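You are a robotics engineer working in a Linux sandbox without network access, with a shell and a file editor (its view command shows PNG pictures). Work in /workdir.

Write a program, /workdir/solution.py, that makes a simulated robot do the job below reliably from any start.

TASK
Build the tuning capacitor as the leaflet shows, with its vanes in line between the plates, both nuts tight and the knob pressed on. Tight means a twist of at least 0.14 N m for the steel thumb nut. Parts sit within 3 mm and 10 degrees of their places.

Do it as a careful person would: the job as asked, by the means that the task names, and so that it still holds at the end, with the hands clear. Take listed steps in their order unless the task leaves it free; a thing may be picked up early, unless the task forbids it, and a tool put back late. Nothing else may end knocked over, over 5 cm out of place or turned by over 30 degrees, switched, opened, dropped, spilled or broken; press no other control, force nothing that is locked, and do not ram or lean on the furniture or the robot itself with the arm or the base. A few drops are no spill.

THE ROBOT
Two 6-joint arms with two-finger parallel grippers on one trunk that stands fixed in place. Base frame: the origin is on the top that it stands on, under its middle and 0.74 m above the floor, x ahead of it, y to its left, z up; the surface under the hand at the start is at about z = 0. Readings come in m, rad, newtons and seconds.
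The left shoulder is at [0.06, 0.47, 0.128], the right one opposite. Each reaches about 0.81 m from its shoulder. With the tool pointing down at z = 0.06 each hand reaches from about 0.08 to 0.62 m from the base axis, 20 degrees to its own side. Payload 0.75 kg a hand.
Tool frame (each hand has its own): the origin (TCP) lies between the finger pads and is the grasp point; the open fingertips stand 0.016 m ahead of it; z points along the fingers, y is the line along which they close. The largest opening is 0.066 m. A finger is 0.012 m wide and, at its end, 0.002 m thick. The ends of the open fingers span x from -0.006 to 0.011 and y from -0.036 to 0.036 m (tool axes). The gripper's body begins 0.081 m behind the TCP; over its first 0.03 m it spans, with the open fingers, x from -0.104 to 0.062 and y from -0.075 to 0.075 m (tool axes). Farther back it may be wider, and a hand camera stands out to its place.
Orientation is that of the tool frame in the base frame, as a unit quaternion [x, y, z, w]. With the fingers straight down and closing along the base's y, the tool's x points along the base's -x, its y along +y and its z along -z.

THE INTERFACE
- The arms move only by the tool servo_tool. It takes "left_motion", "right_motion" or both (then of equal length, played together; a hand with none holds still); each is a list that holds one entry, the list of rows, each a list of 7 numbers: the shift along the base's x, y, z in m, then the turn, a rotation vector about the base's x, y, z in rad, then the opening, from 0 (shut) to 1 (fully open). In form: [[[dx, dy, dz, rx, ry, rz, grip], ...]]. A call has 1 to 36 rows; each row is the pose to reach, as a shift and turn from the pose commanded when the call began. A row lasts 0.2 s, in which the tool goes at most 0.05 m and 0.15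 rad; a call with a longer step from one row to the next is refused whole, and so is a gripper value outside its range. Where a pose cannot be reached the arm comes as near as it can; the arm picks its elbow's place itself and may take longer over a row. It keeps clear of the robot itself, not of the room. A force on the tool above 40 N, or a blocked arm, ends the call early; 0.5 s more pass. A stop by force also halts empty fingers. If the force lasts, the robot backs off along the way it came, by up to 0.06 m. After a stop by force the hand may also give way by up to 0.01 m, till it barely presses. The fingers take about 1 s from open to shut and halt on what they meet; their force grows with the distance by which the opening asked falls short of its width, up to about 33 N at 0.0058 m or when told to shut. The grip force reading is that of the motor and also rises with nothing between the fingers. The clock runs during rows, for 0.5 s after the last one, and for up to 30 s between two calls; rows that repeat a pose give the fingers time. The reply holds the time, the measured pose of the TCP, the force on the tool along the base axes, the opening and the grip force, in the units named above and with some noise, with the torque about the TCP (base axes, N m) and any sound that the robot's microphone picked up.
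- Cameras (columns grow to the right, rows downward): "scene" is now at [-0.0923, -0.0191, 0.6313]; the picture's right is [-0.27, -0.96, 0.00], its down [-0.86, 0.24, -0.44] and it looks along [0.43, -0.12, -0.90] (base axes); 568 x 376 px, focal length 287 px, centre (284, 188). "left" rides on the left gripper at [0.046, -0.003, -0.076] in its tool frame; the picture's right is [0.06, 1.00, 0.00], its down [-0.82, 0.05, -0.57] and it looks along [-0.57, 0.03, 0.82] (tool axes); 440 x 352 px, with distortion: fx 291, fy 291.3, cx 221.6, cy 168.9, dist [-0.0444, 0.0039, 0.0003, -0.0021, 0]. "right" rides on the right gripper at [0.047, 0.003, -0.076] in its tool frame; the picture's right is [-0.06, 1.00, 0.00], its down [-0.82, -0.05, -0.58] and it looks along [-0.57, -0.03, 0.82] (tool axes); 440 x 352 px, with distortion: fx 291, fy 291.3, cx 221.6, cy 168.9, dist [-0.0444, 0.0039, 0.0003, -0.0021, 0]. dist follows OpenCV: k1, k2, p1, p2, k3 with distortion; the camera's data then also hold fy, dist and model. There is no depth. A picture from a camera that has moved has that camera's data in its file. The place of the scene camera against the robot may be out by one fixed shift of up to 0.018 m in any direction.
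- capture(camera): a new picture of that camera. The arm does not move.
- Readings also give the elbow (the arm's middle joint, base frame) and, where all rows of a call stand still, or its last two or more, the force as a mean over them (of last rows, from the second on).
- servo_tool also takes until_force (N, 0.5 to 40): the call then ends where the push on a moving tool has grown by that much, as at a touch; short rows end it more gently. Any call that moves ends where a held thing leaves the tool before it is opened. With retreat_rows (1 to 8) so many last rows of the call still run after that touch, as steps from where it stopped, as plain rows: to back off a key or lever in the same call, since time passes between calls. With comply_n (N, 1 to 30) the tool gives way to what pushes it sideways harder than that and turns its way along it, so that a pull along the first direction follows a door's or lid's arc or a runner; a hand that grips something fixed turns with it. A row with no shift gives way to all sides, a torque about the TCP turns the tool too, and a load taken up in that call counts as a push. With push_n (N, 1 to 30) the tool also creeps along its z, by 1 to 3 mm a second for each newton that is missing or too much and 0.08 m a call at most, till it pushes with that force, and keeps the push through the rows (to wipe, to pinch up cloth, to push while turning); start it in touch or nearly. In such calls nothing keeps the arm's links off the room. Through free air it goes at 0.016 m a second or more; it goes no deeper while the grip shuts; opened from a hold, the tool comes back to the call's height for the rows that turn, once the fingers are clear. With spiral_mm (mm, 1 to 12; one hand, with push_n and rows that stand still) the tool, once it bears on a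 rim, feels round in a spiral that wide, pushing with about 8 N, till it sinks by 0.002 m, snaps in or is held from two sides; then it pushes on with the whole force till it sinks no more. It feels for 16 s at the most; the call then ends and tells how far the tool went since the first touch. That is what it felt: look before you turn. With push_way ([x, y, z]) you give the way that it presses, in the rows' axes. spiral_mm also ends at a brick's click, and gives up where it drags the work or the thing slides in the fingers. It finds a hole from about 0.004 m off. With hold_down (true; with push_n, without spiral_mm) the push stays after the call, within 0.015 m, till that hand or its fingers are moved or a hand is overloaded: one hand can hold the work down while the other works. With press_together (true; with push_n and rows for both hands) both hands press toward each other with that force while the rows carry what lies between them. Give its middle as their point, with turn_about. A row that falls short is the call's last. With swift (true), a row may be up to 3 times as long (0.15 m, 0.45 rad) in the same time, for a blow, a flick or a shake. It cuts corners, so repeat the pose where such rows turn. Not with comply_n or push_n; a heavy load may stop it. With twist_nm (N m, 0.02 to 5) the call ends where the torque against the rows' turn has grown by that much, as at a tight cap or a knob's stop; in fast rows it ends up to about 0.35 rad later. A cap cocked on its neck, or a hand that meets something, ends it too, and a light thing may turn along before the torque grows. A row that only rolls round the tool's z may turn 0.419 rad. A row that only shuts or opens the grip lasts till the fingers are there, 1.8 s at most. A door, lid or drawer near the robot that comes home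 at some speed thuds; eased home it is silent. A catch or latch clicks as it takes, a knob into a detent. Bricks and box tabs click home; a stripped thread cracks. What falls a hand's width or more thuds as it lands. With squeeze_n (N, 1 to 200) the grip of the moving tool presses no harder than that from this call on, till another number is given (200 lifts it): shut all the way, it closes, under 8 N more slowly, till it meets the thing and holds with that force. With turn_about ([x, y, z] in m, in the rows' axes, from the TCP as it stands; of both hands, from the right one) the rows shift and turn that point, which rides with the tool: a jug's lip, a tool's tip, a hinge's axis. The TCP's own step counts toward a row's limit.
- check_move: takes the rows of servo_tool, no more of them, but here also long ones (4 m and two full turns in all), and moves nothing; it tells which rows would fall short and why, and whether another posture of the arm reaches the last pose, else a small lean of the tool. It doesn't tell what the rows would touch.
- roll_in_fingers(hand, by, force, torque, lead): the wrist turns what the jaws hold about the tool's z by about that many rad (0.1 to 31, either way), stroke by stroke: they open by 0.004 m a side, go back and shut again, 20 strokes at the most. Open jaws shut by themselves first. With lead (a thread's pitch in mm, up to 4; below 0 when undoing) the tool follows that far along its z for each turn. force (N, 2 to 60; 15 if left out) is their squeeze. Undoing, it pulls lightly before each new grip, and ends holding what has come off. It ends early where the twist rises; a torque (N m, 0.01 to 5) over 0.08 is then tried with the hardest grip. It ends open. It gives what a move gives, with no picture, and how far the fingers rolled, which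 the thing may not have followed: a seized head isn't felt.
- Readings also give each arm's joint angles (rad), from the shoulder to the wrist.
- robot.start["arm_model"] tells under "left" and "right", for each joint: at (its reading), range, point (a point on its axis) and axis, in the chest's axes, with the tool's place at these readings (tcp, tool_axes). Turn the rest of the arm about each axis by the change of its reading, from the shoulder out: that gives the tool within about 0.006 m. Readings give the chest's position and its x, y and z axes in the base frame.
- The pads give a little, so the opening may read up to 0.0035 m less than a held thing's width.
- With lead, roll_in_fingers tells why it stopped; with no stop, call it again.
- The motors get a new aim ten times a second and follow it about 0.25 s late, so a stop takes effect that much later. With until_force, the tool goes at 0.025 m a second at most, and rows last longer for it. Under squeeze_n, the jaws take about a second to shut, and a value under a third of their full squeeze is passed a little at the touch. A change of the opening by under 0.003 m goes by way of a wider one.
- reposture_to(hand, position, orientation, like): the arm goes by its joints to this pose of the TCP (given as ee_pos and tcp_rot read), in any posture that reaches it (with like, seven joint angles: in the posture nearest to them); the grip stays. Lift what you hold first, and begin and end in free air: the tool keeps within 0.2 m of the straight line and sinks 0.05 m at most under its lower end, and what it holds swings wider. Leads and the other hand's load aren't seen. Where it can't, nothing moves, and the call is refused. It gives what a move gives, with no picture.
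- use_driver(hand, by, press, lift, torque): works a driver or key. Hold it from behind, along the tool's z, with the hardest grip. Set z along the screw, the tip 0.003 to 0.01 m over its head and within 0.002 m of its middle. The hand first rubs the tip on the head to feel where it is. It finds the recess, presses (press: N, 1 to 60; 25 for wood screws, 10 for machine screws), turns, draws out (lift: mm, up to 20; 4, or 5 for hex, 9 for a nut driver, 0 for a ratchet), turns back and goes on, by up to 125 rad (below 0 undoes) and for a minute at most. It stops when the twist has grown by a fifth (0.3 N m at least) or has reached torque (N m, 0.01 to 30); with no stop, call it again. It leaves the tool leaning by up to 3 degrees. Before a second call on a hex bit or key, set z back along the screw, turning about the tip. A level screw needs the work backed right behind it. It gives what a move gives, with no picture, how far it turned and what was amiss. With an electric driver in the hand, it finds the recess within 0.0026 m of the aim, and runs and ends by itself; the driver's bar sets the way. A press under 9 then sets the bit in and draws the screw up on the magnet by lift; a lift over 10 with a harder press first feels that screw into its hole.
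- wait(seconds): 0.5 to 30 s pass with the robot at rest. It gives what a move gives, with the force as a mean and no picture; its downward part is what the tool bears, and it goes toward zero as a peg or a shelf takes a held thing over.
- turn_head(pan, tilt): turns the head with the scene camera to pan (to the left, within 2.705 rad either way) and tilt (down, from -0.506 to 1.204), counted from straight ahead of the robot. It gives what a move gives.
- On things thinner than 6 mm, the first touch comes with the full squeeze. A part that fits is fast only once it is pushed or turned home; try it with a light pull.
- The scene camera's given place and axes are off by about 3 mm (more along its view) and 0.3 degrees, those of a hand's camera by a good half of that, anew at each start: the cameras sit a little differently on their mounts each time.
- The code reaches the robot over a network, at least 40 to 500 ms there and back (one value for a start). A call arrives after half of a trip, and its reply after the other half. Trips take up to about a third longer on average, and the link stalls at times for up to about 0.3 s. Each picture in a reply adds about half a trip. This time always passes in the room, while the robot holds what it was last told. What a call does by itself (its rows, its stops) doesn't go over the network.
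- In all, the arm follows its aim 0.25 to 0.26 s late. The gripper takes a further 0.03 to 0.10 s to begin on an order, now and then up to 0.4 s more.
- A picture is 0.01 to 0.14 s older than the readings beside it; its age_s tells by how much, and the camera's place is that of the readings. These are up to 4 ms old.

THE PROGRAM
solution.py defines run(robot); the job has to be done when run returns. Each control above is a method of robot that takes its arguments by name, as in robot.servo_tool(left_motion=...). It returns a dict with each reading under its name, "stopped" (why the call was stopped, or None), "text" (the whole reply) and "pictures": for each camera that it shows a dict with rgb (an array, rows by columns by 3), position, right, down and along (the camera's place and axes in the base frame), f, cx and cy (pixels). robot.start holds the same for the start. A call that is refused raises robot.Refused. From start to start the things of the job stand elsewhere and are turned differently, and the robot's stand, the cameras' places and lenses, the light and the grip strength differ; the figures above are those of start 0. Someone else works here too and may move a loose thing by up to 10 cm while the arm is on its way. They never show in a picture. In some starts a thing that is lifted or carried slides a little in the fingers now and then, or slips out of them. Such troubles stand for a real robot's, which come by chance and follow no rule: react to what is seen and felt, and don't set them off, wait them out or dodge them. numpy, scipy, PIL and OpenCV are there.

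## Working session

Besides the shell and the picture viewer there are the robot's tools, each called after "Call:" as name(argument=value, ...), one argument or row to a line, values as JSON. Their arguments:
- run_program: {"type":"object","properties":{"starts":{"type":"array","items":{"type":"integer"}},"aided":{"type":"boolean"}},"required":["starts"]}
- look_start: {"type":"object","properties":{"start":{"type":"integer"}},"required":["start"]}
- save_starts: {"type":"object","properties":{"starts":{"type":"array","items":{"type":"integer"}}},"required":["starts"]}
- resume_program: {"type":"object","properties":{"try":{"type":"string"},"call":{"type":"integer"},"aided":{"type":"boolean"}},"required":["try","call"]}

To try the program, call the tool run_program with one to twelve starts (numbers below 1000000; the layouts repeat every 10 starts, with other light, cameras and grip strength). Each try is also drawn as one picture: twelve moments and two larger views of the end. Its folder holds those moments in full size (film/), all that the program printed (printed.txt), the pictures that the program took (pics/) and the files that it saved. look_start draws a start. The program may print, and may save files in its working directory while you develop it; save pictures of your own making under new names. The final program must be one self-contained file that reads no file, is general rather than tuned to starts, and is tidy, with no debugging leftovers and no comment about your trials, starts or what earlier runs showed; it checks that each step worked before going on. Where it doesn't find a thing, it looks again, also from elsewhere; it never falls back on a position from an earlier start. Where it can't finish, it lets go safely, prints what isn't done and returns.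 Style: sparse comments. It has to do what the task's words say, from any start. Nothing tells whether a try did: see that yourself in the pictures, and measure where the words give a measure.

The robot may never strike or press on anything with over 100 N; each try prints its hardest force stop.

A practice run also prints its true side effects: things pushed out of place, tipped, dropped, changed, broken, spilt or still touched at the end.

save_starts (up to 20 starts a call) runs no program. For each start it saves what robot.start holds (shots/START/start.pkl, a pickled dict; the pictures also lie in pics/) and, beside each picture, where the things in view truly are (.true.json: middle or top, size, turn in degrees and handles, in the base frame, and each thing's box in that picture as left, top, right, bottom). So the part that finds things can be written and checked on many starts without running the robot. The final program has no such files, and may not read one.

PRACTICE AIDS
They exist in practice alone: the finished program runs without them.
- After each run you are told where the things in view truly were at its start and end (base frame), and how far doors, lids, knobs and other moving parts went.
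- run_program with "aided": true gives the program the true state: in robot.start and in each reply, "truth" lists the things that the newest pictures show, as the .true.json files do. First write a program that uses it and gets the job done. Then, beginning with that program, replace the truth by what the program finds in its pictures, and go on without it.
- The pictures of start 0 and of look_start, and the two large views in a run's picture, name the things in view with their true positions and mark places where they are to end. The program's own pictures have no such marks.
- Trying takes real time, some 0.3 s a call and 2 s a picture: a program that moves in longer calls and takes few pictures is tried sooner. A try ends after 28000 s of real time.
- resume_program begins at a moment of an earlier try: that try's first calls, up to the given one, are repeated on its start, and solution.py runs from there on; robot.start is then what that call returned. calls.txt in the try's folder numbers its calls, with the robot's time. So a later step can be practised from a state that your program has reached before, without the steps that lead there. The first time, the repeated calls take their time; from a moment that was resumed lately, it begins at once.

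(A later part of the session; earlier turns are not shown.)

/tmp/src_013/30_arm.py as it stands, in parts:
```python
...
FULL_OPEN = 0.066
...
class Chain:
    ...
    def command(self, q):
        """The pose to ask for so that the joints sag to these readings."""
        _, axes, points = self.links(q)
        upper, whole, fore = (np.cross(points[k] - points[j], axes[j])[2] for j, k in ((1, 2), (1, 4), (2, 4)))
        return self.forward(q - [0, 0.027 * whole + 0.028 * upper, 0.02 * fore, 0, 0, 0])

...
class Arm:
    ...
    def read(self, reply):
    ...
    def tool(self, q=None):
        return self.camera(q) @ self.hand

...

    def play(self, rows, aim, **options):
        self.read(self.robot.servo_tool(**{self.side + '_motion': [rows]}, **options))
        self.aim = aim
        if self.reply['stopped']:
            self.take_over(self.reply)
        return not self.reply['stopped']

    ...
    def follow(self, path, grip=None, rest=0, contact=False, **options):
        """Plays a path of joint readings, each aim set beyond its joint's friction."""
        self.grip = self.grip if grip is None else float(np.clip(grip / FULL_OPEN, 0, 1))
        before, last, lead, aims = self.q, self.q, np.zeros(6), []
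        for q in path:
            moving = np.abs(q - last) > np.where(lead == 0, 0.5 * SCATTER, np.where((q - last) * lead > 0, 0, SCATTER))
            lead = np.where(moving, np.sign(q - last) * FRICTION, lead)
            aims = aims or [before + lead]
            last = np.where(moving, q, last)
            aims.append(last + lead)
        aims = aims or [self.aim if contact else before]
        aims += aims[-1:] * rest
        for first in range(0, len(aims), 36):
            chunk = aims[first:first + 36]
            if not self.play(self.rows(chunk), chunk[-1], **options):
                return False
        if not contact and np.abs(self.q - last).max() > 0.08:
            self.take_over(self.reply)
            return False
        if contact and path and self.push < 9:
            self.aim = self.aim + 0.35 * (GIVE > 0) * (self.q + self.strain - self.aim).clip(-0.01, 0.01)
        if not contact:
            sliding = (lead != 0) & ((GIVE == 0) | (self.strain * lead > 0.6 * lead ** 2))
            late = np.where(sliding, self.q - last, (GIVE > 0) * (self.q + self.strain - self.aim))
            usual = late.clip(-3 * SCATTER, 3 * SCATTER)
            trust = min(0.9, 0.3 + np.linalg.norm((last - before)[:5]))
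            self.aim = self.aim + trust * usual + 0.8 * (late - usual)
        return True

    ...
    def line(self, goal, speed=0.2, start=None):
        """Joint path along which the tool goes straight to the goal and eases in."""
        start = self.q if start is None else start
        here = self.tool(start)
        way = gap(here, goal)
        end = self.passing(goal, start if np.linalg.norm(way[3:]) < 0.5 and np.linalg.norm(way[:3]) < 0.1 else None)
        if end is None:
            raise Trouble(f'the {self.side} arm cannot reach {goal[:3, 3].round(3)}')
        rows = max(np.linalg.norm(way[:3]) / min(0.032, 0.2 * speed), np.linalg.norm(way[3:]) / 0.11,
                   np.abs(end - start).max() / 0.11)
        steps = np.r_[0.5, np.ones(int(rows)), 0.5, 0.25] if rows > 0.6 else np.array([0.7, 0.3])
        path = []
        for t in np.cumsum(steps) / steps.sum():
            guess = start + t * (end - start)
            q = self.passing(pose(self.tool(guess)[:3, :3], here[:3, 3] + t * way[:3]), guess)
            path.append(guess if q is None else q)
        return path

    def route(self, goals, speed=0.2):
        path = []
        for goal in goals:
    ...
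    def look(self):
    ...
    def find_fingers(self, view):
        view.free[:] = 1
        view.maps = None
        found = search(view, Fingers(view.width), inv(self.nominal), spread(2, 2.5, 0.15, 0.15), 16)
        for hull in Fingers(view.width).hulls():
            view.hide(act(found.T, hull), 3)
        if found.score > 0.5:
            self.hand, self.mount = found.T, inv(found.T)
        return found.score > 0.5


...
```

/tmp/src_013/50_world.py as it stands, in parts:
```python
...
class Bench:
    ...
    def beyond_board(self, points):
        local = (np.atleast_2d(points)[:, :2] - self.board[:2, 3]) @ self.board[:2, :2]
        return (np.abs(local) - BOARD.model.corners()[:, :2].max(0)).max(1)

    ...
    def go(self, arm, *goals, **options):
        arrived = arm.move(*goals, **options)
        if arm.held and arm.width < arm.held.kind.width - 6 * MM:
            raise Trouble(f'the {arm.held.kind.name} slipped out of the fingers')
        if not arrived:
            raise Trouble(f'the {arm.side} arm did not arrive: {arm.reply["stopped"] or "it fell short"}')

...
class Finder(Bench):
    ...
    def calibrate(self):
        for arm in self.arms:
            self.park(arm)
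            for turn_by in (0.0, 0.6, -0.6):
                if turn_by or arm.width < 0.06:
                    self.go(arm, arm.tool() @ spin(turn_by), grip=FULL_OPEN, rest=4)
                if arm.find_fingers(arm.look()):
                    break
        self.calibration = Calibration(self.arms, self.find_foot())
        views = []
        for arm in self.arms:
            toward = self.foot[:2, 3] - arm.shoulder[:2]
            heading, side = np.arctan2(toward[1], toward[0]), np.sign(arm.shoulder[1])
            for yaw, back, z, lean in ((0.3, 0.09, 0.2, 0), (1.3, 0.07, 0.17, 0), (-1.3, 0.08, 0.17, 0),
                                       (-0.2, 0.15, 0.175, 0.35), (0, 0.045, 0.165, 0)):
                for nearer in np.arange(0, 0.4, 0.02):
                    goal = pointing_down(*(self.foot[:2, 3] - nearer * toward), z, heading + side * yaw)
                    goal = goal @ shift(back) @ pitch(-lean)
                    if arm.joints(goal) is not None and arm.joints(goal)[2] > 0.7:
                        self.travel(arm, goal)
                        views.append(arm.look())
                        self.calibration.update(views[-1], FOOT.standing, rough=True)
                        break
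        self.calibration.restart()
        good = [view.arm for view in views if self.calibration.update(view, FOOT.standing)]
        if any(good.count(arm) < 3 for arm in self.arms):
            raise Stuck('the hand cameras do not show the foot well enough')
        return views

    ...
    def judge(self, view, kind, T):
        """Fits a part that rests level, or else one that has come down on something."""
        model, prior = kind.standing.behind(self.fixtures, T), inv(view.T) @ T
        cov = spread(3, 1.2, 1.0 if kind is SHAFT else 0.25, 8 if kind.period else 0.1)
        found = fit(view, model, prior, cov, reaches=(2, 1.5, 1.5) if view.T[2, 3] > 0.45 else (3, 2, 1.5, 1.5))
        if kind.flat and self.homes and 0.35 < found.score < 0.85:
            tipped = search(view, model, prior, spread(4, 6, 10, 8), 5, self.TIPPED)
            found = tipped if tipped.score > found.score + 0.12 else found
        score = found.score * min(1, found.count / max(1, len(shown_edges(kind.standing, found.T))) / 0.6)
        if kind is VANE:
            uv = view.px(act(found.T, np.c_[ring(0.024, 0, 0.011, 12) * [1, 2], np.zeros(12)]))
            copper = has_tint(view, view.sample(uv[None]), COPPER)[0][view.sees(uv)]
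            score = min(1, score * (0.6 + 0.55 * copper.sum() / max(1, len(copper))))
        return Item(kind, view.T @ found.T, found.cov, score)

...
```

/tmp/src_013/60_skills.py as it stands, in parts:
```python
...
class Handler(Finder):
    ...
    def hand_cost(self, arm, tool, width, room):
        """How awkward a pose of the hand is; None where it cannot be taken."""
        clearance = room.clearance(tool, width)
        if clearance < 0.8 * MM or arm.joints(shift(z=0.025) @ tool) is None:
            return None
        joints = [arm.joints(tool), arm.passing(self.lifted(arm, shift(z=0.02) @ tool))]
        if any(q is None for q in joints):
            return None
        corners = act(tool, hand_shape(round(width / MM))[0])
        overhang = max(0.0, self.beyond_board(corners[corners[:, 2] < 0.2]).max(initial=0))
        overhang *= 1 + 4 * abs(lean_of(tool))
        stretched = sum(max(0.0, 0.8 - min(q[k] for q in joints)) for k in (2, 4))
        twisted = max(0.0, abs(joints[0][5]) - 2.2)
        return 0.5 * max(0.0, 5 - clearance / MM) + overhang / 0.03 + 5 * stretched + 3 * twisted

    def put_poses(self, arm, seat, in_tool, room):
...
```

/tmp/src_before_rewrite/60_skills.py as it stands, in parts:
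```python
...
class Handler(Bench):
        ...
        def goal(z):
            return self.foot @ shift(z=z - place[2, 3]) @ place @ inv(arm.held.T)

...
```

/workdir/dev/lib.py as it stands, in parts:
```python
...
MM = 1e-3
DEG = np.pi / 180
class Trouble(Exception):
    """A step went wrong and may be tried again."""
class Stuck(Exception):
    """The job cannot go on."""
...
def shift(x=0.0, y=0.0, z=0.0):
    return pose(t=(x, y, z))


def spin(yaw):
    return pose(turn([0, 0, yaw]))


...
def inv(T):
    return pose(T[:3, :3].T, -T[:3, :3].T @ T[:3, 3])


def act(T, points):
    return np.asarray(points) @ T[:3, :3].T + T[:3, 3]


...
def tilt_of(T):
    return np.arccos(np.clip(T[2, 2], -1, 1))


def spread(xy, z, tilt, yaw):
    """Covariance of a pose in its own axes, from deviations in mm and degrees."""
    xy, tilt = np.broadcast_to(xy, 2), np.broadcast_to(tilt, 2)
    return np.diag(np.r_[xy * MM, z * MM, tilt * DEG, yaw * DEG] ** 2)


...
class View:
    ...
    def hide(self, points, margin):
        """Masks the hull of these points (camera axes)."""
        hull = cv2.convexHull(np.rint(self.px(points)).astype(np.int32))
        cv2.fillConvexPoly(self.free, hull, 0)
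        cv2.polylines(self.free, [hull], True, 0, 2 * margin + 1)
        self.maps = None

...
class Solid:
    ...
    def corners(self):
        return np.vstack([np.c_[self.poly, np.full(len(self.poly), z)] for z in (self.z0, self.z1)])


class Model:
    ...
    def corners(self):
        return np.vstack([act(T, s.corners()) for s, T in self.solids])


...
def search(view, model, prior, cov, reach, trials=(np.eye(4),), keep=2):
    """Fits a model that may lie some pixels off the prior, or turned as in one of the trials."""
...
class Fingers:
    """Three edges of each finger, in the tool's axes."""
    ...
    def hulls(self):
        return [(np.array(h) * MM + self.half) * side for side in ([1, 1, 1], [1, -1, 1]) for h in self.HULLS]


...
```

View /tmp/m.png

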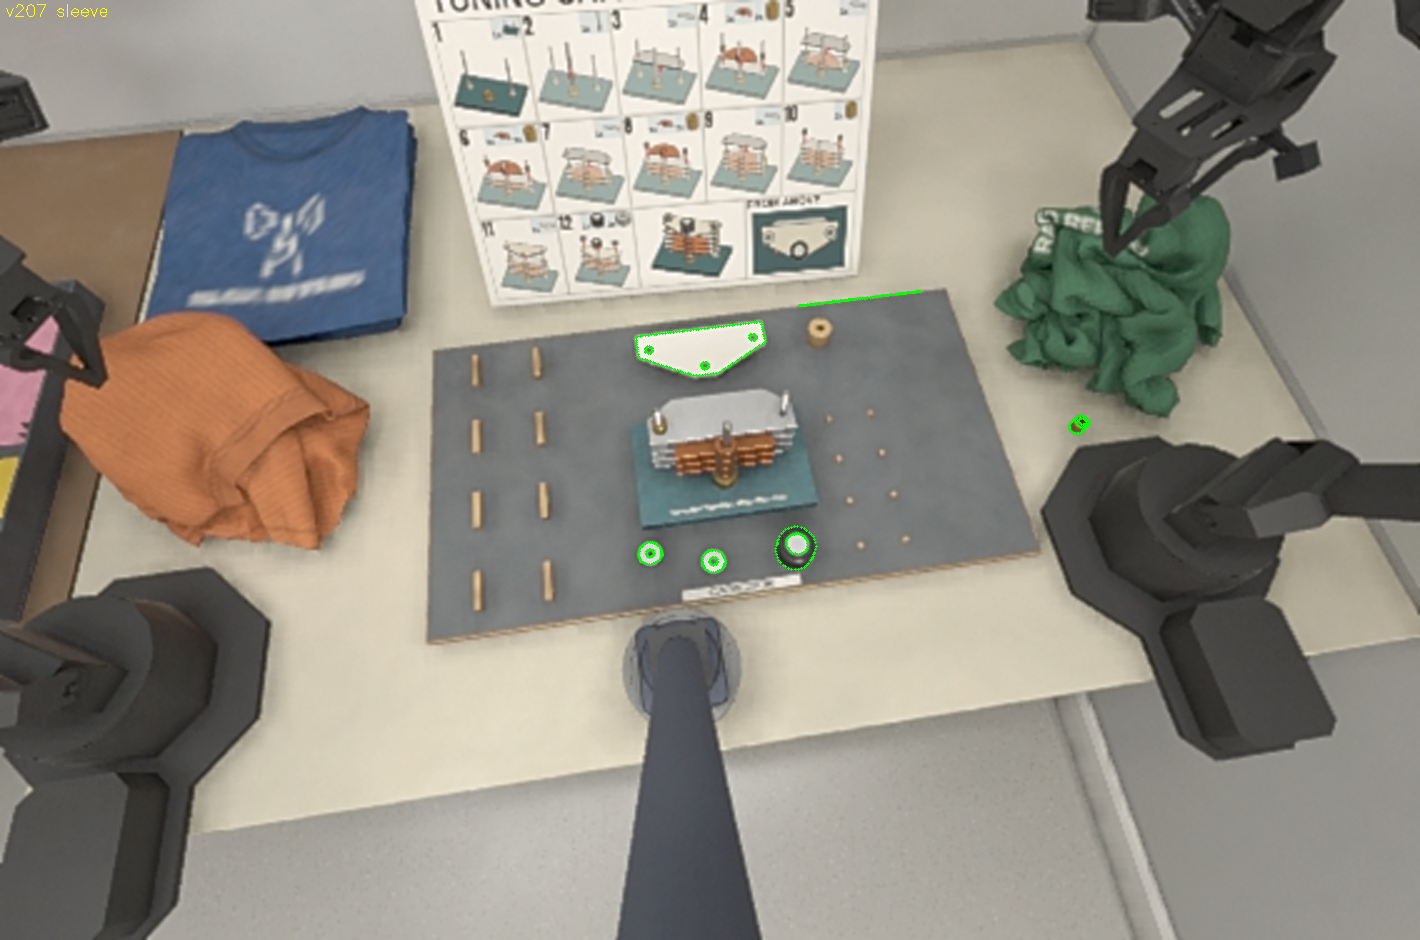

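```bash
cd /workdir && cat > /tmp/a.py <<'E'
import re,glob,numpy as np
np.set_printoptions(precision=2,suppress=True,linewidth=250)
for f in sorted(glob.glob('runs/013_start*/printed.txt')):
    seq=[]
    for l in open(f):
        m=re.search(r'roll 0\.0[34] -> q6 (\S+) aim (\S+) M \[(.*?)\]',l)
        if m: seq.append(float(m.group(3).split()[2]))
        elif 'NOTE tighten' in l:
            print(f[14:16],l.split('tighten')[1].strip()[:22],len(seq),' '.join('%d'%round(100*x) for x in seq[-26:])); seq=[]
E
python3 /tmp/a.py; sed -n '/STEP 18/,/STEP 19/p' runs/013_start27/printed.txt | grep -E 'INSPECT|roll [2-6]|!!|tighten' | cut -c1-170 | tail -22
```

```text
20 True friction 0.045 tw 15 10 14 14 15 15 19 16 19 20 21 20 20 26 27 34
20 True friction 0.060 tw 13 16 9 14 15 20 16 15 24 21 21 27 29 31
21 True friction 0.040 tw 11 11 17 17 19 20 19 20 21 26 25 31
21 True friction 0.040 tw 13 3 5 8 17 11 19 9 12 22 7 31 22 22
22 True friction 0.060 tw 18 10 10 10 14 10 10 17 14 17 19 20 20 22 23 23 27 26 27
22 True friction 0.065 tw 15 11 10 15 14 16 15 16 20 19 21 23 17 21 28 31
23 True friction 0.040 tw 18 14 10 6 12 12 17 12 13 19 21 23 24 21 24 24 24 23 36
23 True friction 0.055 tw 16 6 7 11 11 10 7 12 10 22 14 20 19 19 29 26 26
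25 True friction 0.040 tw 9 6 9 10 17 23 20 22 28 27
25 True friction 0.045 tw 35 15 24 17 17 23 24 19 17 23 24 23 21 26 8 22 26 12 17 15 14 14 20 17 27 27 26
27 False friction 0.040 t 25 7 17 19 15 17 26 17 24 19 23 26 22 18 21 21 21 26 7 3 11 5 3 3 6 10
27 True friction 0.040 tw 39 12 15 20 23 18 23 21 23 21 22 24 26 12 17 16 15 26 21 25 14 23 20 23 16 25 31
27 True friction 0.040 tw 13 10 3 5 20 11 10 15 19 25 22 20 30 22
28 True friction 0.040 tw 10 13 12 13 18 18 22 22 21 25 29
28 True friction 0.050 tw 16 1 8 5 11 9 12 12 12 14 12 14 16 20 27 24 24
29 False friction 0.050 t 28 6 14 11 16 16 4 3 6 9 10 14 11 17 8 13 11 13 11 16 14 15 14 18 15 17 16
29 True friction 0.050 tw 19 18 27 27 20 8 11 25 29 15 15 14 10 13 17 14 13 20 24 32
29 True friction 0.040 tw 12 7 4 13 10 11 8 14 22 16 27 24 24
30 True friction 0.065 tw 14 14 17 12 17 19 16 22 22 24 25 23 26 27 27
30 False friction 0.055 t 11 -1 -2 -2 3 10 7 3 10 10 8 14
30 True friction 0.055 tw 9 13 11 19 20 22 17 21 33 27
31 True friction 0.040 tw 11 14 9 19 20 16 18 19 19 23 25 33
31 True friction 0.040 tw 14 11 19 13 8 13 24 15 19 24 24 23 23 23 37
[1015 1406s]   INSPECT v258 0.77 n63 [ -0.05   0.05   6.22 -11.36  -0.43   0.  ]
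[1020 1419s]    roll 5.00 -> q6 2.489 aim 2.498 M [ 0.2  -0.16  0.04] F [-0.7 -1.4  8.9] w 19.7 [ 204.46 -120.12  135.2 ]
[1024 1425s]   INSPECT v259 0.64 n63 [-0.01  0.04  5.31 -9.72 -4.68  0.  ]
[1029 1440s]    roll 4.98 -> q6 2.487 aim 2.494 M [-0.14  0.06  0.03] F [ 2.7  6.  12.1] w 19.8 [ 204.15 -119.94  134.55]
[1033 1446s]   INSPECT v260 0.60 n63 [-0.06 -0.34  4.9  -4.89  4.85 -0.  ]
[1036 1458s]    roll 4.99 -> q6 2.491 aim 2.500 M [-0.13  0.2  -0.01] F [ 0.6  6.6 10.7] w 19.6 [ 203.87 -118.25  132.29]
[1040 1464s]   INSPECT v261 0.61 n63 [ 0.17 -0.3   4.59 -9.42  6.1  -0.  ]
[1045 1477s]    roll 4.97 -> q6 2.491 aim 2.500 M [0.22 0.04 0.03] F [ 0.3  0.3 10.2] w 19.4 [ 203.9  -119.76  132.65]
[1049 1483s]   INSPECT v262 0.62 n63 [ -0.06  -0.26   4.13 -17.35  -8.99  -0.  ]
[1056 1499s]    roll 5.00 -> q6 2.489 aim 2.500 M [-0.33  0.12  0.01] F [ 2.1  7.3 14.3] w 21.0 [ 203.83 -120.39  133.36]
[1060 1505s]   INSPECT v263 0.71 n47 [-0.24  0.1   1.74  1.8  -5.1   0.  ]
[1066 1522s]    roll 4.99 -> q6 2.484 aim 2.500 M [-0.4   0.06  0.  ] F [ 3.9 10.7 15.5] w 20.7 [ 204.   -120.9   131.09]
[1070 1528s]   INSPECT v264 0.66 n63 [-0.1  -0.4   2.8   4.73 -0.03  0.  ]
[1076 1544s]    roll 4.99 -> q6 2.487 aim 2.498 M [0.03 0.   0.03] F [ 1.7  1.  11.3] w 19.4 [ 204.25 -121.11  132.44]
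[1080 1551s]   INSPECT v265 0.65 n47 [-0.12 -0.34  1.53  2.91  0.01  0.  ]
[1087 1568s]    roll 4.99 -> q6 2.480 aim 2.498 M [-0.09  0.01  0.1 ] F [ 0.3  1.7 10.9] w 19.3 [ 203.46 -119.01  130.72]
[1091 1574s]   INSPECT v266 0.75 n47 [ 0.07 -0.38  1.34  4.99  1.52 -0.  ]
[1097 1583s] !! servo_tool stopped in row 3 (right hand): the torque grew by the amount asked; the commanded pose is now the measured one []
[1097 1583s]    roll 5.00 -> q6 -2.175 aim -2.175 M [ 0.14 -0.2  -0.11] F [-1.3 -2.6 -0.7] w 19.6 [ 204.49 -120.28  131.08]
[1111 1600s]   NOTE tighten True friction 0.040 twist 0.220
[1117 1607s]   INSPECT v267 0.97 n63 [-0.01 -0.26  0.43 -8.61 -7.7  -0.  ]
```

```bash
cd /workdir && sed -n '/STEP 17/,/STEP 18/p' runs/013_start27/printed.txt | grep -vE 'settle|jaws 3|cal v' | cut -c1-150 | sed 's/  */ /g; s/roll 0.04 -> //' | tail -98
```

```text
[868 1201s] roll 4.99 -> q6 2.492 aim 2.500 M [-0.33 0.19 0.03] F [ 4. 15.5 17.2] w 19.5 [205.62 -7.67 130. ]
[869 1202s] bear 0 z 129.9 F [-1.6 -4.2 0.3]
[871 1207s] roll -4.99 -> q6 -2.491 aim -2.497 M [-0.4 0.15 -0.07] F [ 4. 14.1 3. ] w 31.6 [206.39 -6.48 130.23]
[872 1207s] INSPECT v244 0.68 n63 [-0.04 -0.07 1.85 18.26 -9.47 -0.01]
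[874 1210s] jaws 20.6 force 24.0
[875 1211s] bear 10 z 133.0 F [ 2.2 7.1 15.4]
[876 1220s] roll 4.98 -> q6 2.491 aim 2.497 M [-0.41 0.12 0.01] F [ 3.3 12.3 17.5] w 19.6 [205.91 -8.05 130.64]
[877 1221s] bear 0 z 130.8 F [-2.4 -9. -2. ]
[879 1226s] roll -4.99 -> q6 -2.498 aim -2.498 M [-0.39 0.01 -0.04] F [ 3.9 15.2 3.3] w 31.5 [204.86 -8. 129.89]
[880 1226s] INSPECT v245 0.74 n47 [-0.08 0.07 1.54 0.94 -3.44 -0. ]
[883 1230s] jaws 20.6 force 24.0
[884 1231s] bear 10 z 132.6 F [ 2.4 8.3 17. ]
[885 1242s] roll 5.00 -> q6 2.492 aim 2.500 M [-0.31 0.18 -0.01] F [ 4.7 14.4 16.2] w 19.5 [205.62 -7.51 130.59]
[886 1243s] bear 0 z 130.3 F [-0.6 -5.4 -7.6]
[888 1248s] roll -4.99 -> q6 -2.494 aim -2.499 M [-0.41 0.03 -0.02] F [ 3.9 16.4 2.9] w 31.6 [205.43 -7. 130.09]
[889 1248s] INSPECT v246 0.68 n63 [-0.02 -0.13 1.05 21.28 -1. -0. ]
[893 1253s] jaws 20.6 force 23.9
[894 1254s] bear 10 z 132.4 F [ 2.7 6.7 15.3]
[895 1257s] !! servo_tool stopped in row 7 (right hand): the torque grew by the amount asked; the commanded pose is now the measured one []
[895 1257s] roll 4.99 -> q6 -1.552 aim -1.552 M [ 0.09 -0.17 -0.18] F [ 0.1 -0.3 -0.7] w 19.7 [204.46 -7.17 130.61]
[896 1259s] bear 14 z 129.6 F [-1.3 -4. 16.9]
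[897 1260s] q6 -1.532 aim -1.517 M [-0.35 0.3 0.07] F [ 1.6 8. 22.9] w 19.7 [204.6 -7.07 129.15]
[898 1261s] q6 -1.510 aim -1.482 M [-0.17 0.02 0.17] F [ 0.1 -0.5 18.8] w 19.7 [204.54 -7.02 129.17]
[899 1262s] q6 -1.473 aim -1.447 M [ 0.31 -0.1 0.19] F [-2.5 -7.1 14.2] w 19.7 [204.62 -6.99 129.2 ]
[900 1263s] q6 -1.438 aim -1.412 M [-0.02 0.3 0.15] F [ 0.8 -1.9 17.5] w 19.7 [204.81 -6.75 129.18]
[901 1265s] q6 -1.398 aim -1.377 M [0.04 0.23 0.17] F [-0.5 -3.5 16.1] w 19.8 [204.58 -6.68 129.1 ]
[902 1266s] q6 -1.372 aim -1.342 M [ 0.23 -0.12 0.26] F [-2.4 -7.9 14.6] w 19.8 [204.87 -6.75 129.12]
[903 1267s] q6 -1.335 aim -1.307 M [-0.22 0.26 0.17] F [ 1.9 3.9 18.6] w 19.8 [204.85 -6.74 129.06]
[904 1268s] q6 -1.299 aim -1.272 M [-0.01 0.28 0.24] F [ 0.8 0.7 15.7] w 19.8 [204.64 -6.7 129.04]
[905 1269s] q6 -1.267 aim -1.237 M [-0.26 0.32 0.19] F [ 1.6 4.3 19. ] w 19.8 [204.63 -6.68 128.98]
[906 1271s] q6 -1.230 aim -1.202 M [-0.21 0.33 0.23] F [ 2.3 2.7 18.8] w 19.8 [204.73 -6.6 128.96]
[907 1272s] q6 -1.203 aim -1.167 M [-0.12 0.04 0.26] F [ 0.3 1.2 17.5] w 19.8 [204.98 -6.65 128.9 ]
[908 1273s] q6 -1.162 aim -1.132 M [-0.27 0.25 0.22] F [ 2.3 4. 18.1] w 19.8 [204.75 -6.85 128.69]
[909 1274s] q6 -1.127 aim -1.097 M [-0.2 0.05 0.18] F [ 0.3 2. 16.1] w 20.4 [204.86 -6.87 127.3 ]
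[910 1275s] q6 -1.087 aim -1.062 M [0.3 0.13 0.21] F [-0.3 -2.6 13.9] w 20.3 [204.99 -6.86 126.4 ]
[911 1276s] q6 -1.047 aim -1.027 M [0.41 0.1 0.21] F [-0.8 -4.2 11.7] w 20.1 [205.08 -6.66 125.93]
[912 1278s] q6 -1.018 aim -0.992 M [0.52 0.03 0.21] F [-0.7 -7. 8.6] w 20.6 [205.13 -6.73 125.57]
[913 1279s] q6 -0.983 aim -0.957 M [ 0.42 -0.17 0.26] F [-0.8 -5. 10. ] w 20.8 [205.26 -6.79 124.91]
[914 1280s] q6 -0.934 aim -0.922 M [0.54 0.04 0.07] F [-2.1 -7.5 9.3] w 20.9 [205.64 -6.75 124.5 ]
[915 1281s] q6 -0.902 aim -0.887 M [-0.09 0.23 0.03] F [ 1. 2.5 14.8] w 20.9 [205.65 -6.7 124.32]
[916 1282s] q6 -0.871 aim -0.852 M [ 0.56 -0.2 0.11] F [ -2.9 -10. 8.7] w 20.9 [205.66 -6.78 124.43]
[917 1284s] q6 -0.827 aim -0.817 M [-0.02 0.23 0.05] F [ 1.2 1.6 15.7] w 20.9 [205.59 -6.98 124.33]
[918 1285s] q6 -0.796 aim -0.782 M [-0.32 0.28 0.03] F [ 3.7 10.1 17.4] w 20.9 [205.58 -6.99 124.33]
[919 1286s] q6 -0.763 aim -0.747 M [-0.34 0.3 0.03] F [ 3.4 13.3 20. ] w 20.9 [205.62 -6.78 124.44]
[920 1287s] q6 -0.724 aim -0.712 M [-0.33 0.34 0.06] F [ 3.7 9.6 17.2] w 20.9 [205.34 -6.72 124.43]
[921 1288s] q6 -0.696 aim -0.677 M [-0.35 0.37 0.1 ] F [ 3.3 10.2 17.5] w 20.9 [205.44 -6.63 124.34]
[921 1288s] NOTE tighten False friction 0.040 twist 0.100
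[922 1290s] bear 0 z 124.3 F [-2. -9. 0.3]
[924 1293s] roll -1.80 -> q6 -2.501 aim -2.496 M [-0.46 0.02 -0.09] F [0.6 5.6 1.6] w 30.7 [204.44 -5.28 124.72]
[925 1293s] INSPECT v247 0.75 n41 [ 0.29 0.1 0.37 2.05 -5.76 -0. ]
[929 1298s] jaws 19.5 force 23.6
[930 1299s] bear 10 z 130.9 F [-1.3 -0.4 9.8]
[931 1300s] !! servo_tool stopped in row 2 (right hand): the torque grew by the amount asked; the commanded pose is now the measured one []
[931 1300s] roll 5.01 -> q6 -2.473 aim -2.473 M [ 0.26 -0.2 -0.09] F [0.9 1.7 0.5] w 19.8 [206.28 -7.29 130.09]
[932 1302s] bear 14 z 129.9 F [-3.3 -9.4 14.5]
[933 1303s] q6 -2.466 aim -2.438 M [-0.08 0.22 0.14] F [-0.7 -0.6 17.2] w 19.7 [206.36 -7.27 129.62]
[934 1304s] q6 -2.438 aim -2.403 M [0.32 0.13 0.26] F [-1.9 -6.3 13.5] w 19.8 [206.79 -7.39 129.03]
[935 1306s] q6 -2.400 aim -2.368 M [0.39 0.08 0.18] F [-1.5 -8.2 13.6] w 20.2 [206.72 -7.37 128.32]
[936 1307s] q6 -2.358 aim -2.333 M [-0.36 0.3 0.12] F [ 2.3 6.7 18.6] w 20.3 [207.04 -7.17 126.86]
[937 1308s] q6 -2.332 aim -2.298 M [-0.37 0.1 0.18] F [ 2. 3.9 16.9] w 20.4 [207. -7.19 126.51]
[938 1309s] q6 -2.292 aim -2.263 M [-0.25 0.26 0.18] F [ 1. 2.5 15. ] w 20.7 [207.27 -6.89 125.92]
[939 1310s] q6 -2.255 aim -2.228 M [-0.31 0.31 0.2 ] F [ 1.3 2.9 14.8] w 20.6 [207.41 -6.96 125.64]
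[940 1311s] q6 -2.229 aim -2.193 M [-0.15 0.08 0.27] F [ 1.3 1.6 13.7] w 20.7 [207.66 -6.95 125.44]
[941 1313s] q6 -2.187 aim -2.158 M [-0.17 0.26 0.17] F [ 1.6 1.8 15.4] w 20.8 [207.96 -6.94 125.13]
[942 1314s] q6 -2.155 aim -2.123 M [-0.35 0.19 0.18] F [ 3.4 9.4 16.4] w 20.7 [208.39 -7.15 124.68]
[943 1315s] q6 -2.114 aim -2.088 M [-0.01 0.04 0.1 ] F [ 0.9 0.9 14. ] w 20.7 [208.62 -7.21 124.48]
[944 1316s] q6 -2.077 aim -2.053 M [0.1 0.12 0.12] F [ 3. 3.9 15.4] w 20.4 [209.06 -7.17 124.41]
[945 1317s] q6 -2.042 aim -2.018 M [0.18 0.11 0.14] F [ 2. 1.7 14.3] w 20.4 [208.82 -7.23 124.34]
[946 1318s] q6 -2.002 aim -1.983 M [0.38 0.27 0.12] F [ 2. 1.1 13.9] w 20.4 [208.84 -7.29 124.33]
[947 1320s] q6 -1.974 aim -1.948 M [0.29 0.01 0.15] F [ 1.3 -0.1 14.5] w 20.4 [208.85 -7.35 124.32]
[948 1321s] q6 -1.939 aim -1.913 M [ 0.38 -0.04 0.2 ] F [ 1.2 -1.3 13.2] w 20.4 [208.87 -7.42 124.31]
[949 1322s] q6 -1.906 aim -1.878 M [ 0.46 -0.04 0.23] F [ 1.6 -1.2 12.7] w 20.4 [208.88 -7.48 124.3 ]
[950 1323s] q6 -1.868 aim -1.843 M [0.39 0.26 0.18] F [ 2. 0. 14.5] w 20.4 [208.92 -7.75 124.32]
[951 1324s] q6 -1.836 aim -1.808 M [ 0.37 -0.05 0.23] F [ 1.8 -1.1 12.1] w 20.4 [208.94 -7.81 124.31]
[952 1326s] q6 -1.803 aim -1.773 M [ 0.65 -0.12 0.21] F [ -2.2 -10.9 9.6] w 20.4 [208.94 -7.84 124.17]
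[953 1327s] q6 -1.768 aim -1.738 M [ 0.64 -0.16 0.23] F [-1.2 -9.3 9.6] w 20.4 [208.91 -8.02 124.26]
[954 1328s] q6 -1.731 aim -1.703 M [ 0.58 -0.13 0.21] F [-1.2 -9.3 9.9] w 20.4 [208.92 -8.08 124.25]
[955 1329s] q6 -1.695 aim -1.668 M [ 0.69 -0.17 0.22] F [ -2.4 -15.4 8.8] w 20.4 [208.91 -8.13 124.15]
[956 1330s] q6 -1.660 aim -1.633 M [ 0.52 -0.14 0.24] F [-0.8 -8.3 9.9] w 20.4 [208.92 -8.2 124.15]
[957 1331s] q6 -1.627 aim -1.598 M [ 0.65 -0.19 0.26] F [ -1.4 -11.1 9.5] w 20.4 [208.86 -8.47 124.18]
[958 1333s] q6 -1.588 aim -1.563 M [0.09 0.23 0.12] F [ 3.1 3.5 16.8] w 20.4 [209. -8.7 124.26]
[959 1334s] q6 -1.557 aim -1.528 M [-0.19 0.1 0.17] F [ 3.4 5. 18.5] w 20.4 [208.83 -8.68 124.21]
[960 1335s] q6 -1.520 aim -1.493 M [0.12 0.06 0.16] F [ 2.3 2.1 15.3] w 20.4 [208.86 -8.75 124.2 ]
[961 1336s] q6 -1.487 aim -1.458 M [-0.03 0.1 0.15] F [ 3.4 5.3 17.3] w 20.4 [208.86 -8.77 124.2 ]
[962 1338s] q6 -1.452 aim -1.423 M [ 0.56 -0.15 0.26] F [-0.4 -7.7 10.6] w 20.4 [208.86 -8.84 124.19]
[963 1339s] q6 -1.412 aim -1.388 M [ 0.51 -0.17 0.21] F [-0.8 -8. 11.1] w 20.8 [208.9 -9.16 124.21]
[964 1340s] q6 -1.381 aim -1.353 M [ 0.72 -0.29 0.25] F [ -3.1 -16.1 8.7] w 20.8 [208.86 -9.36 124.2 ]
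[965 1341s] q6 -1.349 aim -1.318 M [-0.35 0.12 0.14] F [ 3.9 9. 21.9] w 20.8 [208.84 -9.29 124.15]
[966 1342s] q6 -1.314 aim -1.283 M [ 0.11 -0.06 0.23] F [ 0.9 -3.1 15.2] w 20.8 [208.78 -9.35 124.14]
[967 1343s] q6 -1.276 aim -1.248 M [-0.11 0.05 0.2 ] F [ 1.5 1.2 17.4] w 20.8 [208.77 -9.37 124.14]
[968 1345s] q6 -1.248 aim -1.213 M [ 0.01 -0.08 0.23] F [-0.1 -2.8 17.6] w 20.8 [208.78 -9.43 124.13]
[969 1346s] q6 -1.204 aim -1.178 M [-0.1 0.28 0.16] F [ 1.3 0.1 18.2] w 20.8 [208.64 -9.7 124. ]
[970 1347s] q6 -1.175 aim -1.143 M [ 0.1 -0.08 0.25] F [ 0.2 -3.3 14.7] w 20.2 [208.57 -9.7 124. ]
[971 1348s] q6 -1.138 aim -1.108 M [ 0.2 -0.2 0.31] F [ 0.3 -4.6 13.8] w 20.2 [208.57 -9.77 123.99]
[971 1348s] NOTE tighten True friction 0.040 twist 0.310
[972 1350s] bear 0 z 124.2 F [ -3.4 -10.8 -1.2]
[977 1355s] INSPECT v248 0.89 n63 [ 0.11 -0.05 0.01 4.69 -13.53 0. ]
[977 1355s] STEP 18 nut
```

```bash
cd /workdir && for f in runs/013_start* runs/011_start*; do echo -n "$(basename $f | cut -d t -f3):"; grep -m1 -E 'jaws [67]\.' $f/printed.txt | awk '{printf "%s ", $NF}'; done; echo; sed -n '/STEP 17/,/STEP 18/p' runs/013_start29/printed.txt | grep -vE 'settle|jaws 3|cal v' | cut -c1-150 | sed 's/  */ /g; s/roll 0.04 -> //; s/^\[[0-9]* [0-9]*s\]//' | tail -72
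```

```text
20:33.4 21:31.5 22:32.9 23:32.4 24:33.0 25:23.0 26:33.0 27:23.5 28:31.8 29:20.9 30:33.1 31:33.0 0:32.7 1:32.7 2:33.2 3:32.9 4:32.7 5:32.0 6:33.3 7:32.8 8:33.2 9:32.7 
 jaws 19.8 force 21.4
 bear 10 z 130.4 F [ 3.1 5.5 15.6]
 roll 4.99 -> q6 2.492 aim 2.499 M [-0.18 0.18 0.02] F [ 4.1 9.9 14.1] w 19.7 [197.62 -8.03 129.17]
 bear 0 z 129.3 F [ 0.7 -1.5 0.2]
 roll -4.99 -> q6 -2.494 aim -2.500 M [ 0.1 -0.14 0. ] F [ 0.8 4.1 -0.3] w 30.4 [196.97 -7.66 129.5 ]
 INSPECT v240 0.70 n63 [ 0.04 0.07 1.41 8.45 -16.02 -0. ]
 jaws 20.9 force 20.9
 bear 10 z 131.0 F [ 2.5 6.7 15.7]
 !! servo_tool stopped in row 31 (right hand): the torque grew by the amount asked; the commanded pose is now the measured one []
 roll 4.99 -> q6 1.979 aim 1.979 M [ 0.11 -0.23 -0.13] F [-0.6 -1.3 0.2] w 19.6 [196.62 -7.07 128.31]
 bear 14 z 128.2 F [ 0.5 0.6 16.9]
 q6 1.997 aim 2.014 M [-0.13 0.15 0.09] F [ 0.1 0.1 17.4] w 19.4 [196.8 -7.19 128.01]
 q6 2.023 aim 2.049 M [-0.05 -0.16 0.09] F [-0.4 -2.5 15.9] w 19.4 [196.59 -6.97 127.55]
 q6 2.063 aim 2.084 M [-0.3 0.17 0.06] F [ 3.9 7.8 19.5] w 19.4 [196.37 -6.95 127.03]
 q6 2.093 aim 2.119 M [-0.27 -0.08 0.14] F [ 0.6 2.2 16.3] w 19.4 [196.64 -6.99 126.99]
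 q6 2.129 aim 2.154 M [0.18 0.1 0.11] F [-1.5 -4.7 13.8] w 19.5 [196.64 -7.01 126.78]
 q6 2.164 aim 2.189 M [0.16 0.06 0.16] F [-0.4 -3.1 13.5] w 19.5 [196.69 -7.03 125.93]
 q6 2.199 aim 2.224 M [0.37 0.01 0.16] F [-2.3 -6. 12. ] w 19.8 [196.54 -6.83 124.97]
 q6 2.239 aim 2.259 M [-0.32 0.13 0.04] F [ 2.6 12.3 19.3] w 19.8 [196.51 -6.85 124.26]
 q6 2.274 aim 2.294 M [ 0.43 -0.07 0.03] F [-3. -9.6 10. ] w 19.8 [196.57 -6.87 124.26]
 q6 2.309 aim 2.329 M [ 0.42 -0.07 0.06] F [-3.5 -9.5 10.3] w 19.8 [196.57 -6.9 124.1 ]
 q6 2.351 aim 2.364 M [ 0.46 -0.05 0.09] F [-3. -8.7 8.1] w 19.8 [196.82 -6.74 124.37]
 q6 2.382 aim 2.399 M [-0.32 0.18 0.1 ] F [ 2.8 7.4 19.9] w 19.8 [196.82 -6.66 124.18]
 q6 2.416 aim 2.434 M [-0.24 -0.13 0.14] F [ 1.7 3.6 15.6] w 19.8 [196.75 -6.91 124.19]
 q6 2.450 aim 2.469 M [-0.21 0.17 0.11] F [ 1.7 6.9 16.2] w 19.8 [196.83 -6.92 124.2 ]
 q6 2.482 aim 2.504 M [ 0.41 -0.25 0.17] F [-1.7 -5.1 9.2] w 19.8 [196.83 -6.93 124.2 ]
 q6 2.522 aim 2.539 M [-0.34 0.15 0.08] F [ 4.8 12.8 20.1] w 19.8 [196.9 -6.71 124.16]
 q6 2.552 aim 2.574 M [ 0.48 -0.28 0.13] F [-1.8 -6.9 8.4] w 19.8 [196.9 -6.72 124.16]
 q6 2.592 aim 2.609 M [ 0.52 -0.05 0.11] F [-2.1 -8.3 7.3] w 19.7 [197.08 -6.72 124.03]
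 q6 2.618 aim 2.644 M [-0.22 -0.12 0.13] F [ 0.8 2.8 15.2] w 19.7 [197.08 -6.72 124.03]
 q6 2.658 aim 2.679 M [-0.31 0.14 0.11] F [ 4.3 12.6 19.7] w 19.7 [197.13 -6.81 124.14]
 q6 2.688 aim 2.714 M [ 0.39 -0.37 0.16] F [ -3.1 -10.8 9. ] w 19.7 [197.12 -6.84 124.13]
 q6 2.731 aim 2.749 M [-0.23 0.27 0.14] F [ 3.1 4.8 17.3] w 19.7 [197.26 -6.65 124.25]
 q6 2.761 aim 2.784 M [-0.17 0.28 0.15] F [ 1.8 5. 17.2] w 19.7 [197.31 -6.89 124.14]
 q6 2.798 aim 2.819 M [-0.22 0.29 0.14] F [ 2.1 4.6 17.7] w 19.7 [197.3 -6.88 123.93]
 q6 2.831 aim 2.854 M [-0.13 0.24 0.18] F [ 2.6 3.1 16.9] w 19.7 [197.36 -6.67 123.89]
 q6 2.866 aim 2.889 M [-0.3 0.33 0.15] F [ 5.6 12.1 19.4] w 19.7 [197.4 -6.56 123.79]
 q6 2.896 aim 2.924 M [ 0.4 -0.23 0.17] F [-2.3 -8.8 9.5] w 19.7 [197.4 -6.82 123.82]
 q6 2.934 aim 2.959 M [-0.22 0.29 0.16] F [ 2.3 5.6 16.1] w 19.7 [197.46 -6.61 123.94]
 NOTE tighten False friction 0.050 twist 0.160
 bear 0 z 124.1 F [ -3.4 -10.6 -5.3]
 roll -5.42 -> q6 -2.494 aim -2.489 M [-0.35 -0.01 0. ] F [ 2.8 10.1 4.2] w 30.8 [198.03 -6.57 127.5 ]
 INSPECT v241 0.71 n47 [ 0.13 -0.16 0.16 7.95 -16.77 0. ]
 jaws 19.9 force 20.7
 bear 10 z 129.7 F [ 1.7 4.4 14.5]
 !! servo_tool stopped in row 2 (right hand): the torque grew by the amount asked; the commanded pose is now the measured one []
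 roll 5.01 -> q6 -2.475 aim -2.475 M [ 0.24 -0.17 -0.03] F [-1.7 -6.6 -0.6] w 19.9 [198.89 -6.85 129.99]
 bear 14 z 129.2 F [ 3.6 12.6 19.3]
 q6 -2.468 aim -2.440 M [-0.38 0.08 0.18] F [ 4.3 11.7 18.7] w 20.4 [199.11 -6.85 128.94]
 q6 -2.440 aim -2.405 M [-0.06 0.01 0.27] F [ 1.7 1.6 14.5] w 20.4 [199.53 -6.86 128.79]
 q6 -2.403 aim -2.370 M [ 0. -0.02 0.27] F [ 1.4 1.8 14.9] w 20.5 [199.65 -6.86 128.58]
 q6 -2.365 aim -2.335 M [-0.25 0.03 0.2 ] F [ 3.9 8.6 16. ] w 20.6 [199.76 -7.06 128.06]
 q6 -2.318 aim -2.300 M [ 0.09 -0.02 0.08] F [ 0.4 -0.9 12. ] w 20.6 [199.96 -7.16 127.84]
 q6 -2.288 aim -2.265 M [ 0.11 -0.02 0.11] F [ 1. 0.7 12.6] w 20.3 [200.56 -7.24 127.86]
 q6 -2.260 aim -2.230 M [-0.22 0.1 0.25] F [ 5.1 9.7 17. ] w 20.3 [200.74 -7.33 127.78]
 q6 -2.232 aim -2.195 M [ 0.25 -0.08 0.29] F [ 0.8 -1.3 13.1] w 20.3 [200.88 -7.41 127.7 ]
 q6 -2.185 aim -2.160 M [ 0.14 -0.02 0.15] F [ 1.4 -0.2 12.9] w 20.2 [201.03 -7.58 127.61]
 q6 -2.149 aim -2.125 M [ 0.26 -0.05 0.15] F [ 2.3 0.1 10.8] w 19.6 [201.45 -7.66 127.19]
 q6 -2.108 aim -2.090 M [ 0.34 -0.04 0.14] F [ 1.5 -1.9 9.6] w 19.5 [201.9 -7.77 126.99]
 q6 -2.079 aim -2.055 M [ 0.31 -0.11 0.1 ] F [ 2.6 -0.9 9.8] w 19.3 [202.26 -7.77 127.05]
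 q6 -2.046 aim -2.020 M [0.31 0.01 0.13] F [ 2.8 -1. 10.6] w 19.2 [202.51 -7.88 126.98]
 q6 -2.005 aim -1.985 M [ 0.35 -0.04 0.17] F [ 3.2 -1.4 11.1] w 19.0 [202.94 -7.95 126.71]
 q6 -1.976 aim -1.950 M [0.11 0.05 0.14] F [ 3.4 1.5 13.5] w 19.0 [203.18 -8.02 126.57]
 q6 -1.936 aim -1.915 M [0.43 0.01 0.13] F [ 1.5 -7.9 8.9] w 19.0 [203.51 -8.13 126.66]
 q6 -1.904 aim -1.880 M [-0.35 -0.04 0.2 ] F [ 4.3 5.7 16. ] w 18.7 [203.92 -8.24 126.73]
 q6 -1.871 aim -1.845 M [ 0.35 -0.25 0.24] F [ 2.9 -2.3 9.7] w 18.6 [204.41 -8.72 126.68]
 q6 -1.841 aim -1.810 M [-0.04 0.17 0.32] F [ 5.6 5.6 15.6] w 18.9 [204.4 -8.74 126.68]
 NOTE tighten True friction 0.050 twist 0.320
 bear 0 z 126.8 F [ -3. -11.7 -6.8]
 jaws 29.1 force 0.1
 INSPECT v242 0.94 n63 [ 0.26 -0.06 0.19 6.12 -10.23 0. ]
 STEP 18 nut
```

```bash
cd /workdir && cat dev/mkres.py; sed -n '/STEP 17/,/STEP 18/p' runs/013_start29/printed.txt | grep -E 'CHECK|INSPECT|bear 0|!!' | cut -c1-120 | tail -9; grep -m1 -A1 'STEP 17' runs/013_start29/printed.txt; sed -n '812,816p' runs/013_start29/calls.txt | cut -c1-100
python3 - <<'E'
import re
def sub(f,a,b):
    s=open(f).read(); assert a in s,(f,a); open(f,'w').write(s.replace(a,b,1))
A='/workdir/src/30_arm.py'; W='/workdir/src/50_world.py'; S='/workdir/src/60_skills.py'
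sub(A,"""        found = search(view, Fingers(view.width), inv(self.nominal), spread(2, 2.5, 0.15, 0.15), 16)
        for hull in Fingers(view.width).hulls():
            view.hide(act(found.T, hull), 3)
        if found.score > 0.5:
            self.hand, self.mount = found.T, inv(found.T)
        return found.score > 0.5
""","""        trials = [shift(x * MM, 0, z * MM) for x in range(-8, 9, 4) for z in range(-9, 10, 3)]
        found = search(view, Fingers(view.width), inv(self.nominal), spread(2.5, 3, 0.15, 0.15), 24, trials, 10)
        if found.score > 0.8:
            self.hand, self.mount = found.T, inv(found.T)
        return found.score > 0.8
""")
sub(W,"""            for turn_by in (0.0, 0.6, -0.6):
                if turn_by or arm.width < 0.06:
                    self.go(arm, arm.tool() @ spin(turn_by), grip=FULL_OPEN, rest=4)
                if arm.find_fingers(arm.look()):
                    break
""","""            for turn_by in (0.0, 0.7, 0.7, -2.1, -0.7):
                if turn_by or arm.width < 0.06:
                    self.go(arm, arm.tool() @ spin(turn_by), grip=FULL_OPEN, rest=4)
                if arm.find_fingers(arm.look()):
                    break
            else:
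                raise Stuck(f'the {arm.side} camera does not show the fingers')
""")
sub(A,"""        aims += aims[-1:] * rest
""","""        aims = self.spaced(aims) + aims[-1:] * rest
""")
sub(A,"""    def play(self, rows, aim, **options):
""","""    def spaced(self, aims):
        \"\"\"The aims, with more between them where a step is too long for one row.\"\"\"
        poses, spaced = [self.chain.command(aim) for aim in [self.aim] + aims], []
        for last, aim, way in zip([self.aim] + aims, aims, map(gap, poses, poses[1:])):
            count = int(max(np.linalg.norm(way[:3]) / 0.046, np.linalg.norm(way[3:]) / 0.142)) + 1
            spaced += list(np.linspace(last, aim, count + 1)[1:])
        return spaced

    def play(self, rows, aim, **options):
""")
sub(A,"""            path.append(guess if q is None else q)
        return path
""","""            path.append(guess if q is None else q)
        if np.abs(np.diff([start] + path, axis=0)).max() > 0.4:
            raise Trouble(f'the {self.side} arm has no smooth way to {goal[:3, 3].round(3)}')
        return path
""")
sub(W,"""            found = tipped if tipped.score > found.score + 0.12 else found
""","""            lowest = act(view.T @ tipped.T, kind.model.corners())[:, 2].min()
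            if tipped.score > found.score + 0.12 and tilt_of(view.T @ tipped.T) < 35 * DEG and lowest > -8 * MM:
                found = tipped
""")
sub(S,"""        overhang = max(0.0, self.beyond_board(corners[corners[:, 2] < 0.2]).max(initial=0))
""","""        inward = np.linalg.norm(corners[:-8, :2] - arm.shoulder[:2], axis=1).min()
        if inward < 0.085:
            return None
        overhang = max(0.0, self.beyond_board(corners[corners[:, 2] < 0.2]).max(initial=0))
""")
sub(S,"""        return 0.5 * max(0.0, 5 - clearance / MM) + overhang / 0.03 + 5 * stretched + 3 * twisted
""","""        cramped = 0.5 * max(0.0, 5 - clearance / MM) + max(0.0, 0.12 - inward) / 0.003
        return cramped + overhang / 0.03 + 5 * stretched + 3 * twisted
""")
E
```

```text
"""python3 dev/mkres.py RUN_startN CALL appendix.py -> builds solution.py for resume_program"""
import sys, pickle, base64, zlib, subprocess
run, call, app = sys.argv[1], int(sys.argv[2]), sys.argv[3]
D = pickle.load(open('/workdir/runs/%s/log.pkl' % run, 'rb')); st = D['states'][call]
st['plan_rec'] = {k: D['views'][st['plan']][k] for k in ('png', 'f', 'c', 'dist')}
open('/tmp/blob.py', 'w').write('import base64, zlib\nSTATE = pickle.loads(zlib.decompress(base64.b64decode(%r)))\n' % base64.b64encode(zlib.compress(pickle.dumps(st))).decode())
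subprocess.run(['python3', '/workdir/dev/build.py', '/workdir/dev/hooks.py', '/tmp/blob.py', app], check=True)
[811 1155s]   INSPECT v239 0.68 n47 [ 0.06  0.2   1.77  2.48 -1.37  0.  ]
[815 1171s]    bear 0 z 129.3 F [ 0.7 -1.5  0.2]
[818 1176s]   INSPECT v240 0.70 n63 [  0.04   0.07   1.41   8.45 -16.02  -0.  ]
[822 1191s] !! servo_tool stopped in row 31 (right hand): the torque grew by the amount asked; the commanded pose is now
[852 1229s]    bear 0 z 124.1 F [ -3.4 -10.6  -5.3]
[855 1234s]   INSPECT v241 0.71 n47 [  0.13  -0.16   0.16   7.95 -16.77   0.  ]
[860 1241s] !! servo_tool stopped in row 2 (right hand): the torque grew by the amount asked; the commanded pose is now 
[881 1268s]    bear 0 z 126.8 F [ -3.  -11.7  -6.8]
[886 1273s]   INSPECT v242 0.94 n63 [  0.26  -0.06   0.19   6.12 -10.23   0.  ]
[721 974s] STEP 17 nut
[721 974s] CHECKPOINT 721
812 1157.2 s servo_tool
813 1158.8 s servo_tool
814 1170.1 s servo_tool
815 1171.7 s servo_tool
816 1173.0 s servo_tool
```

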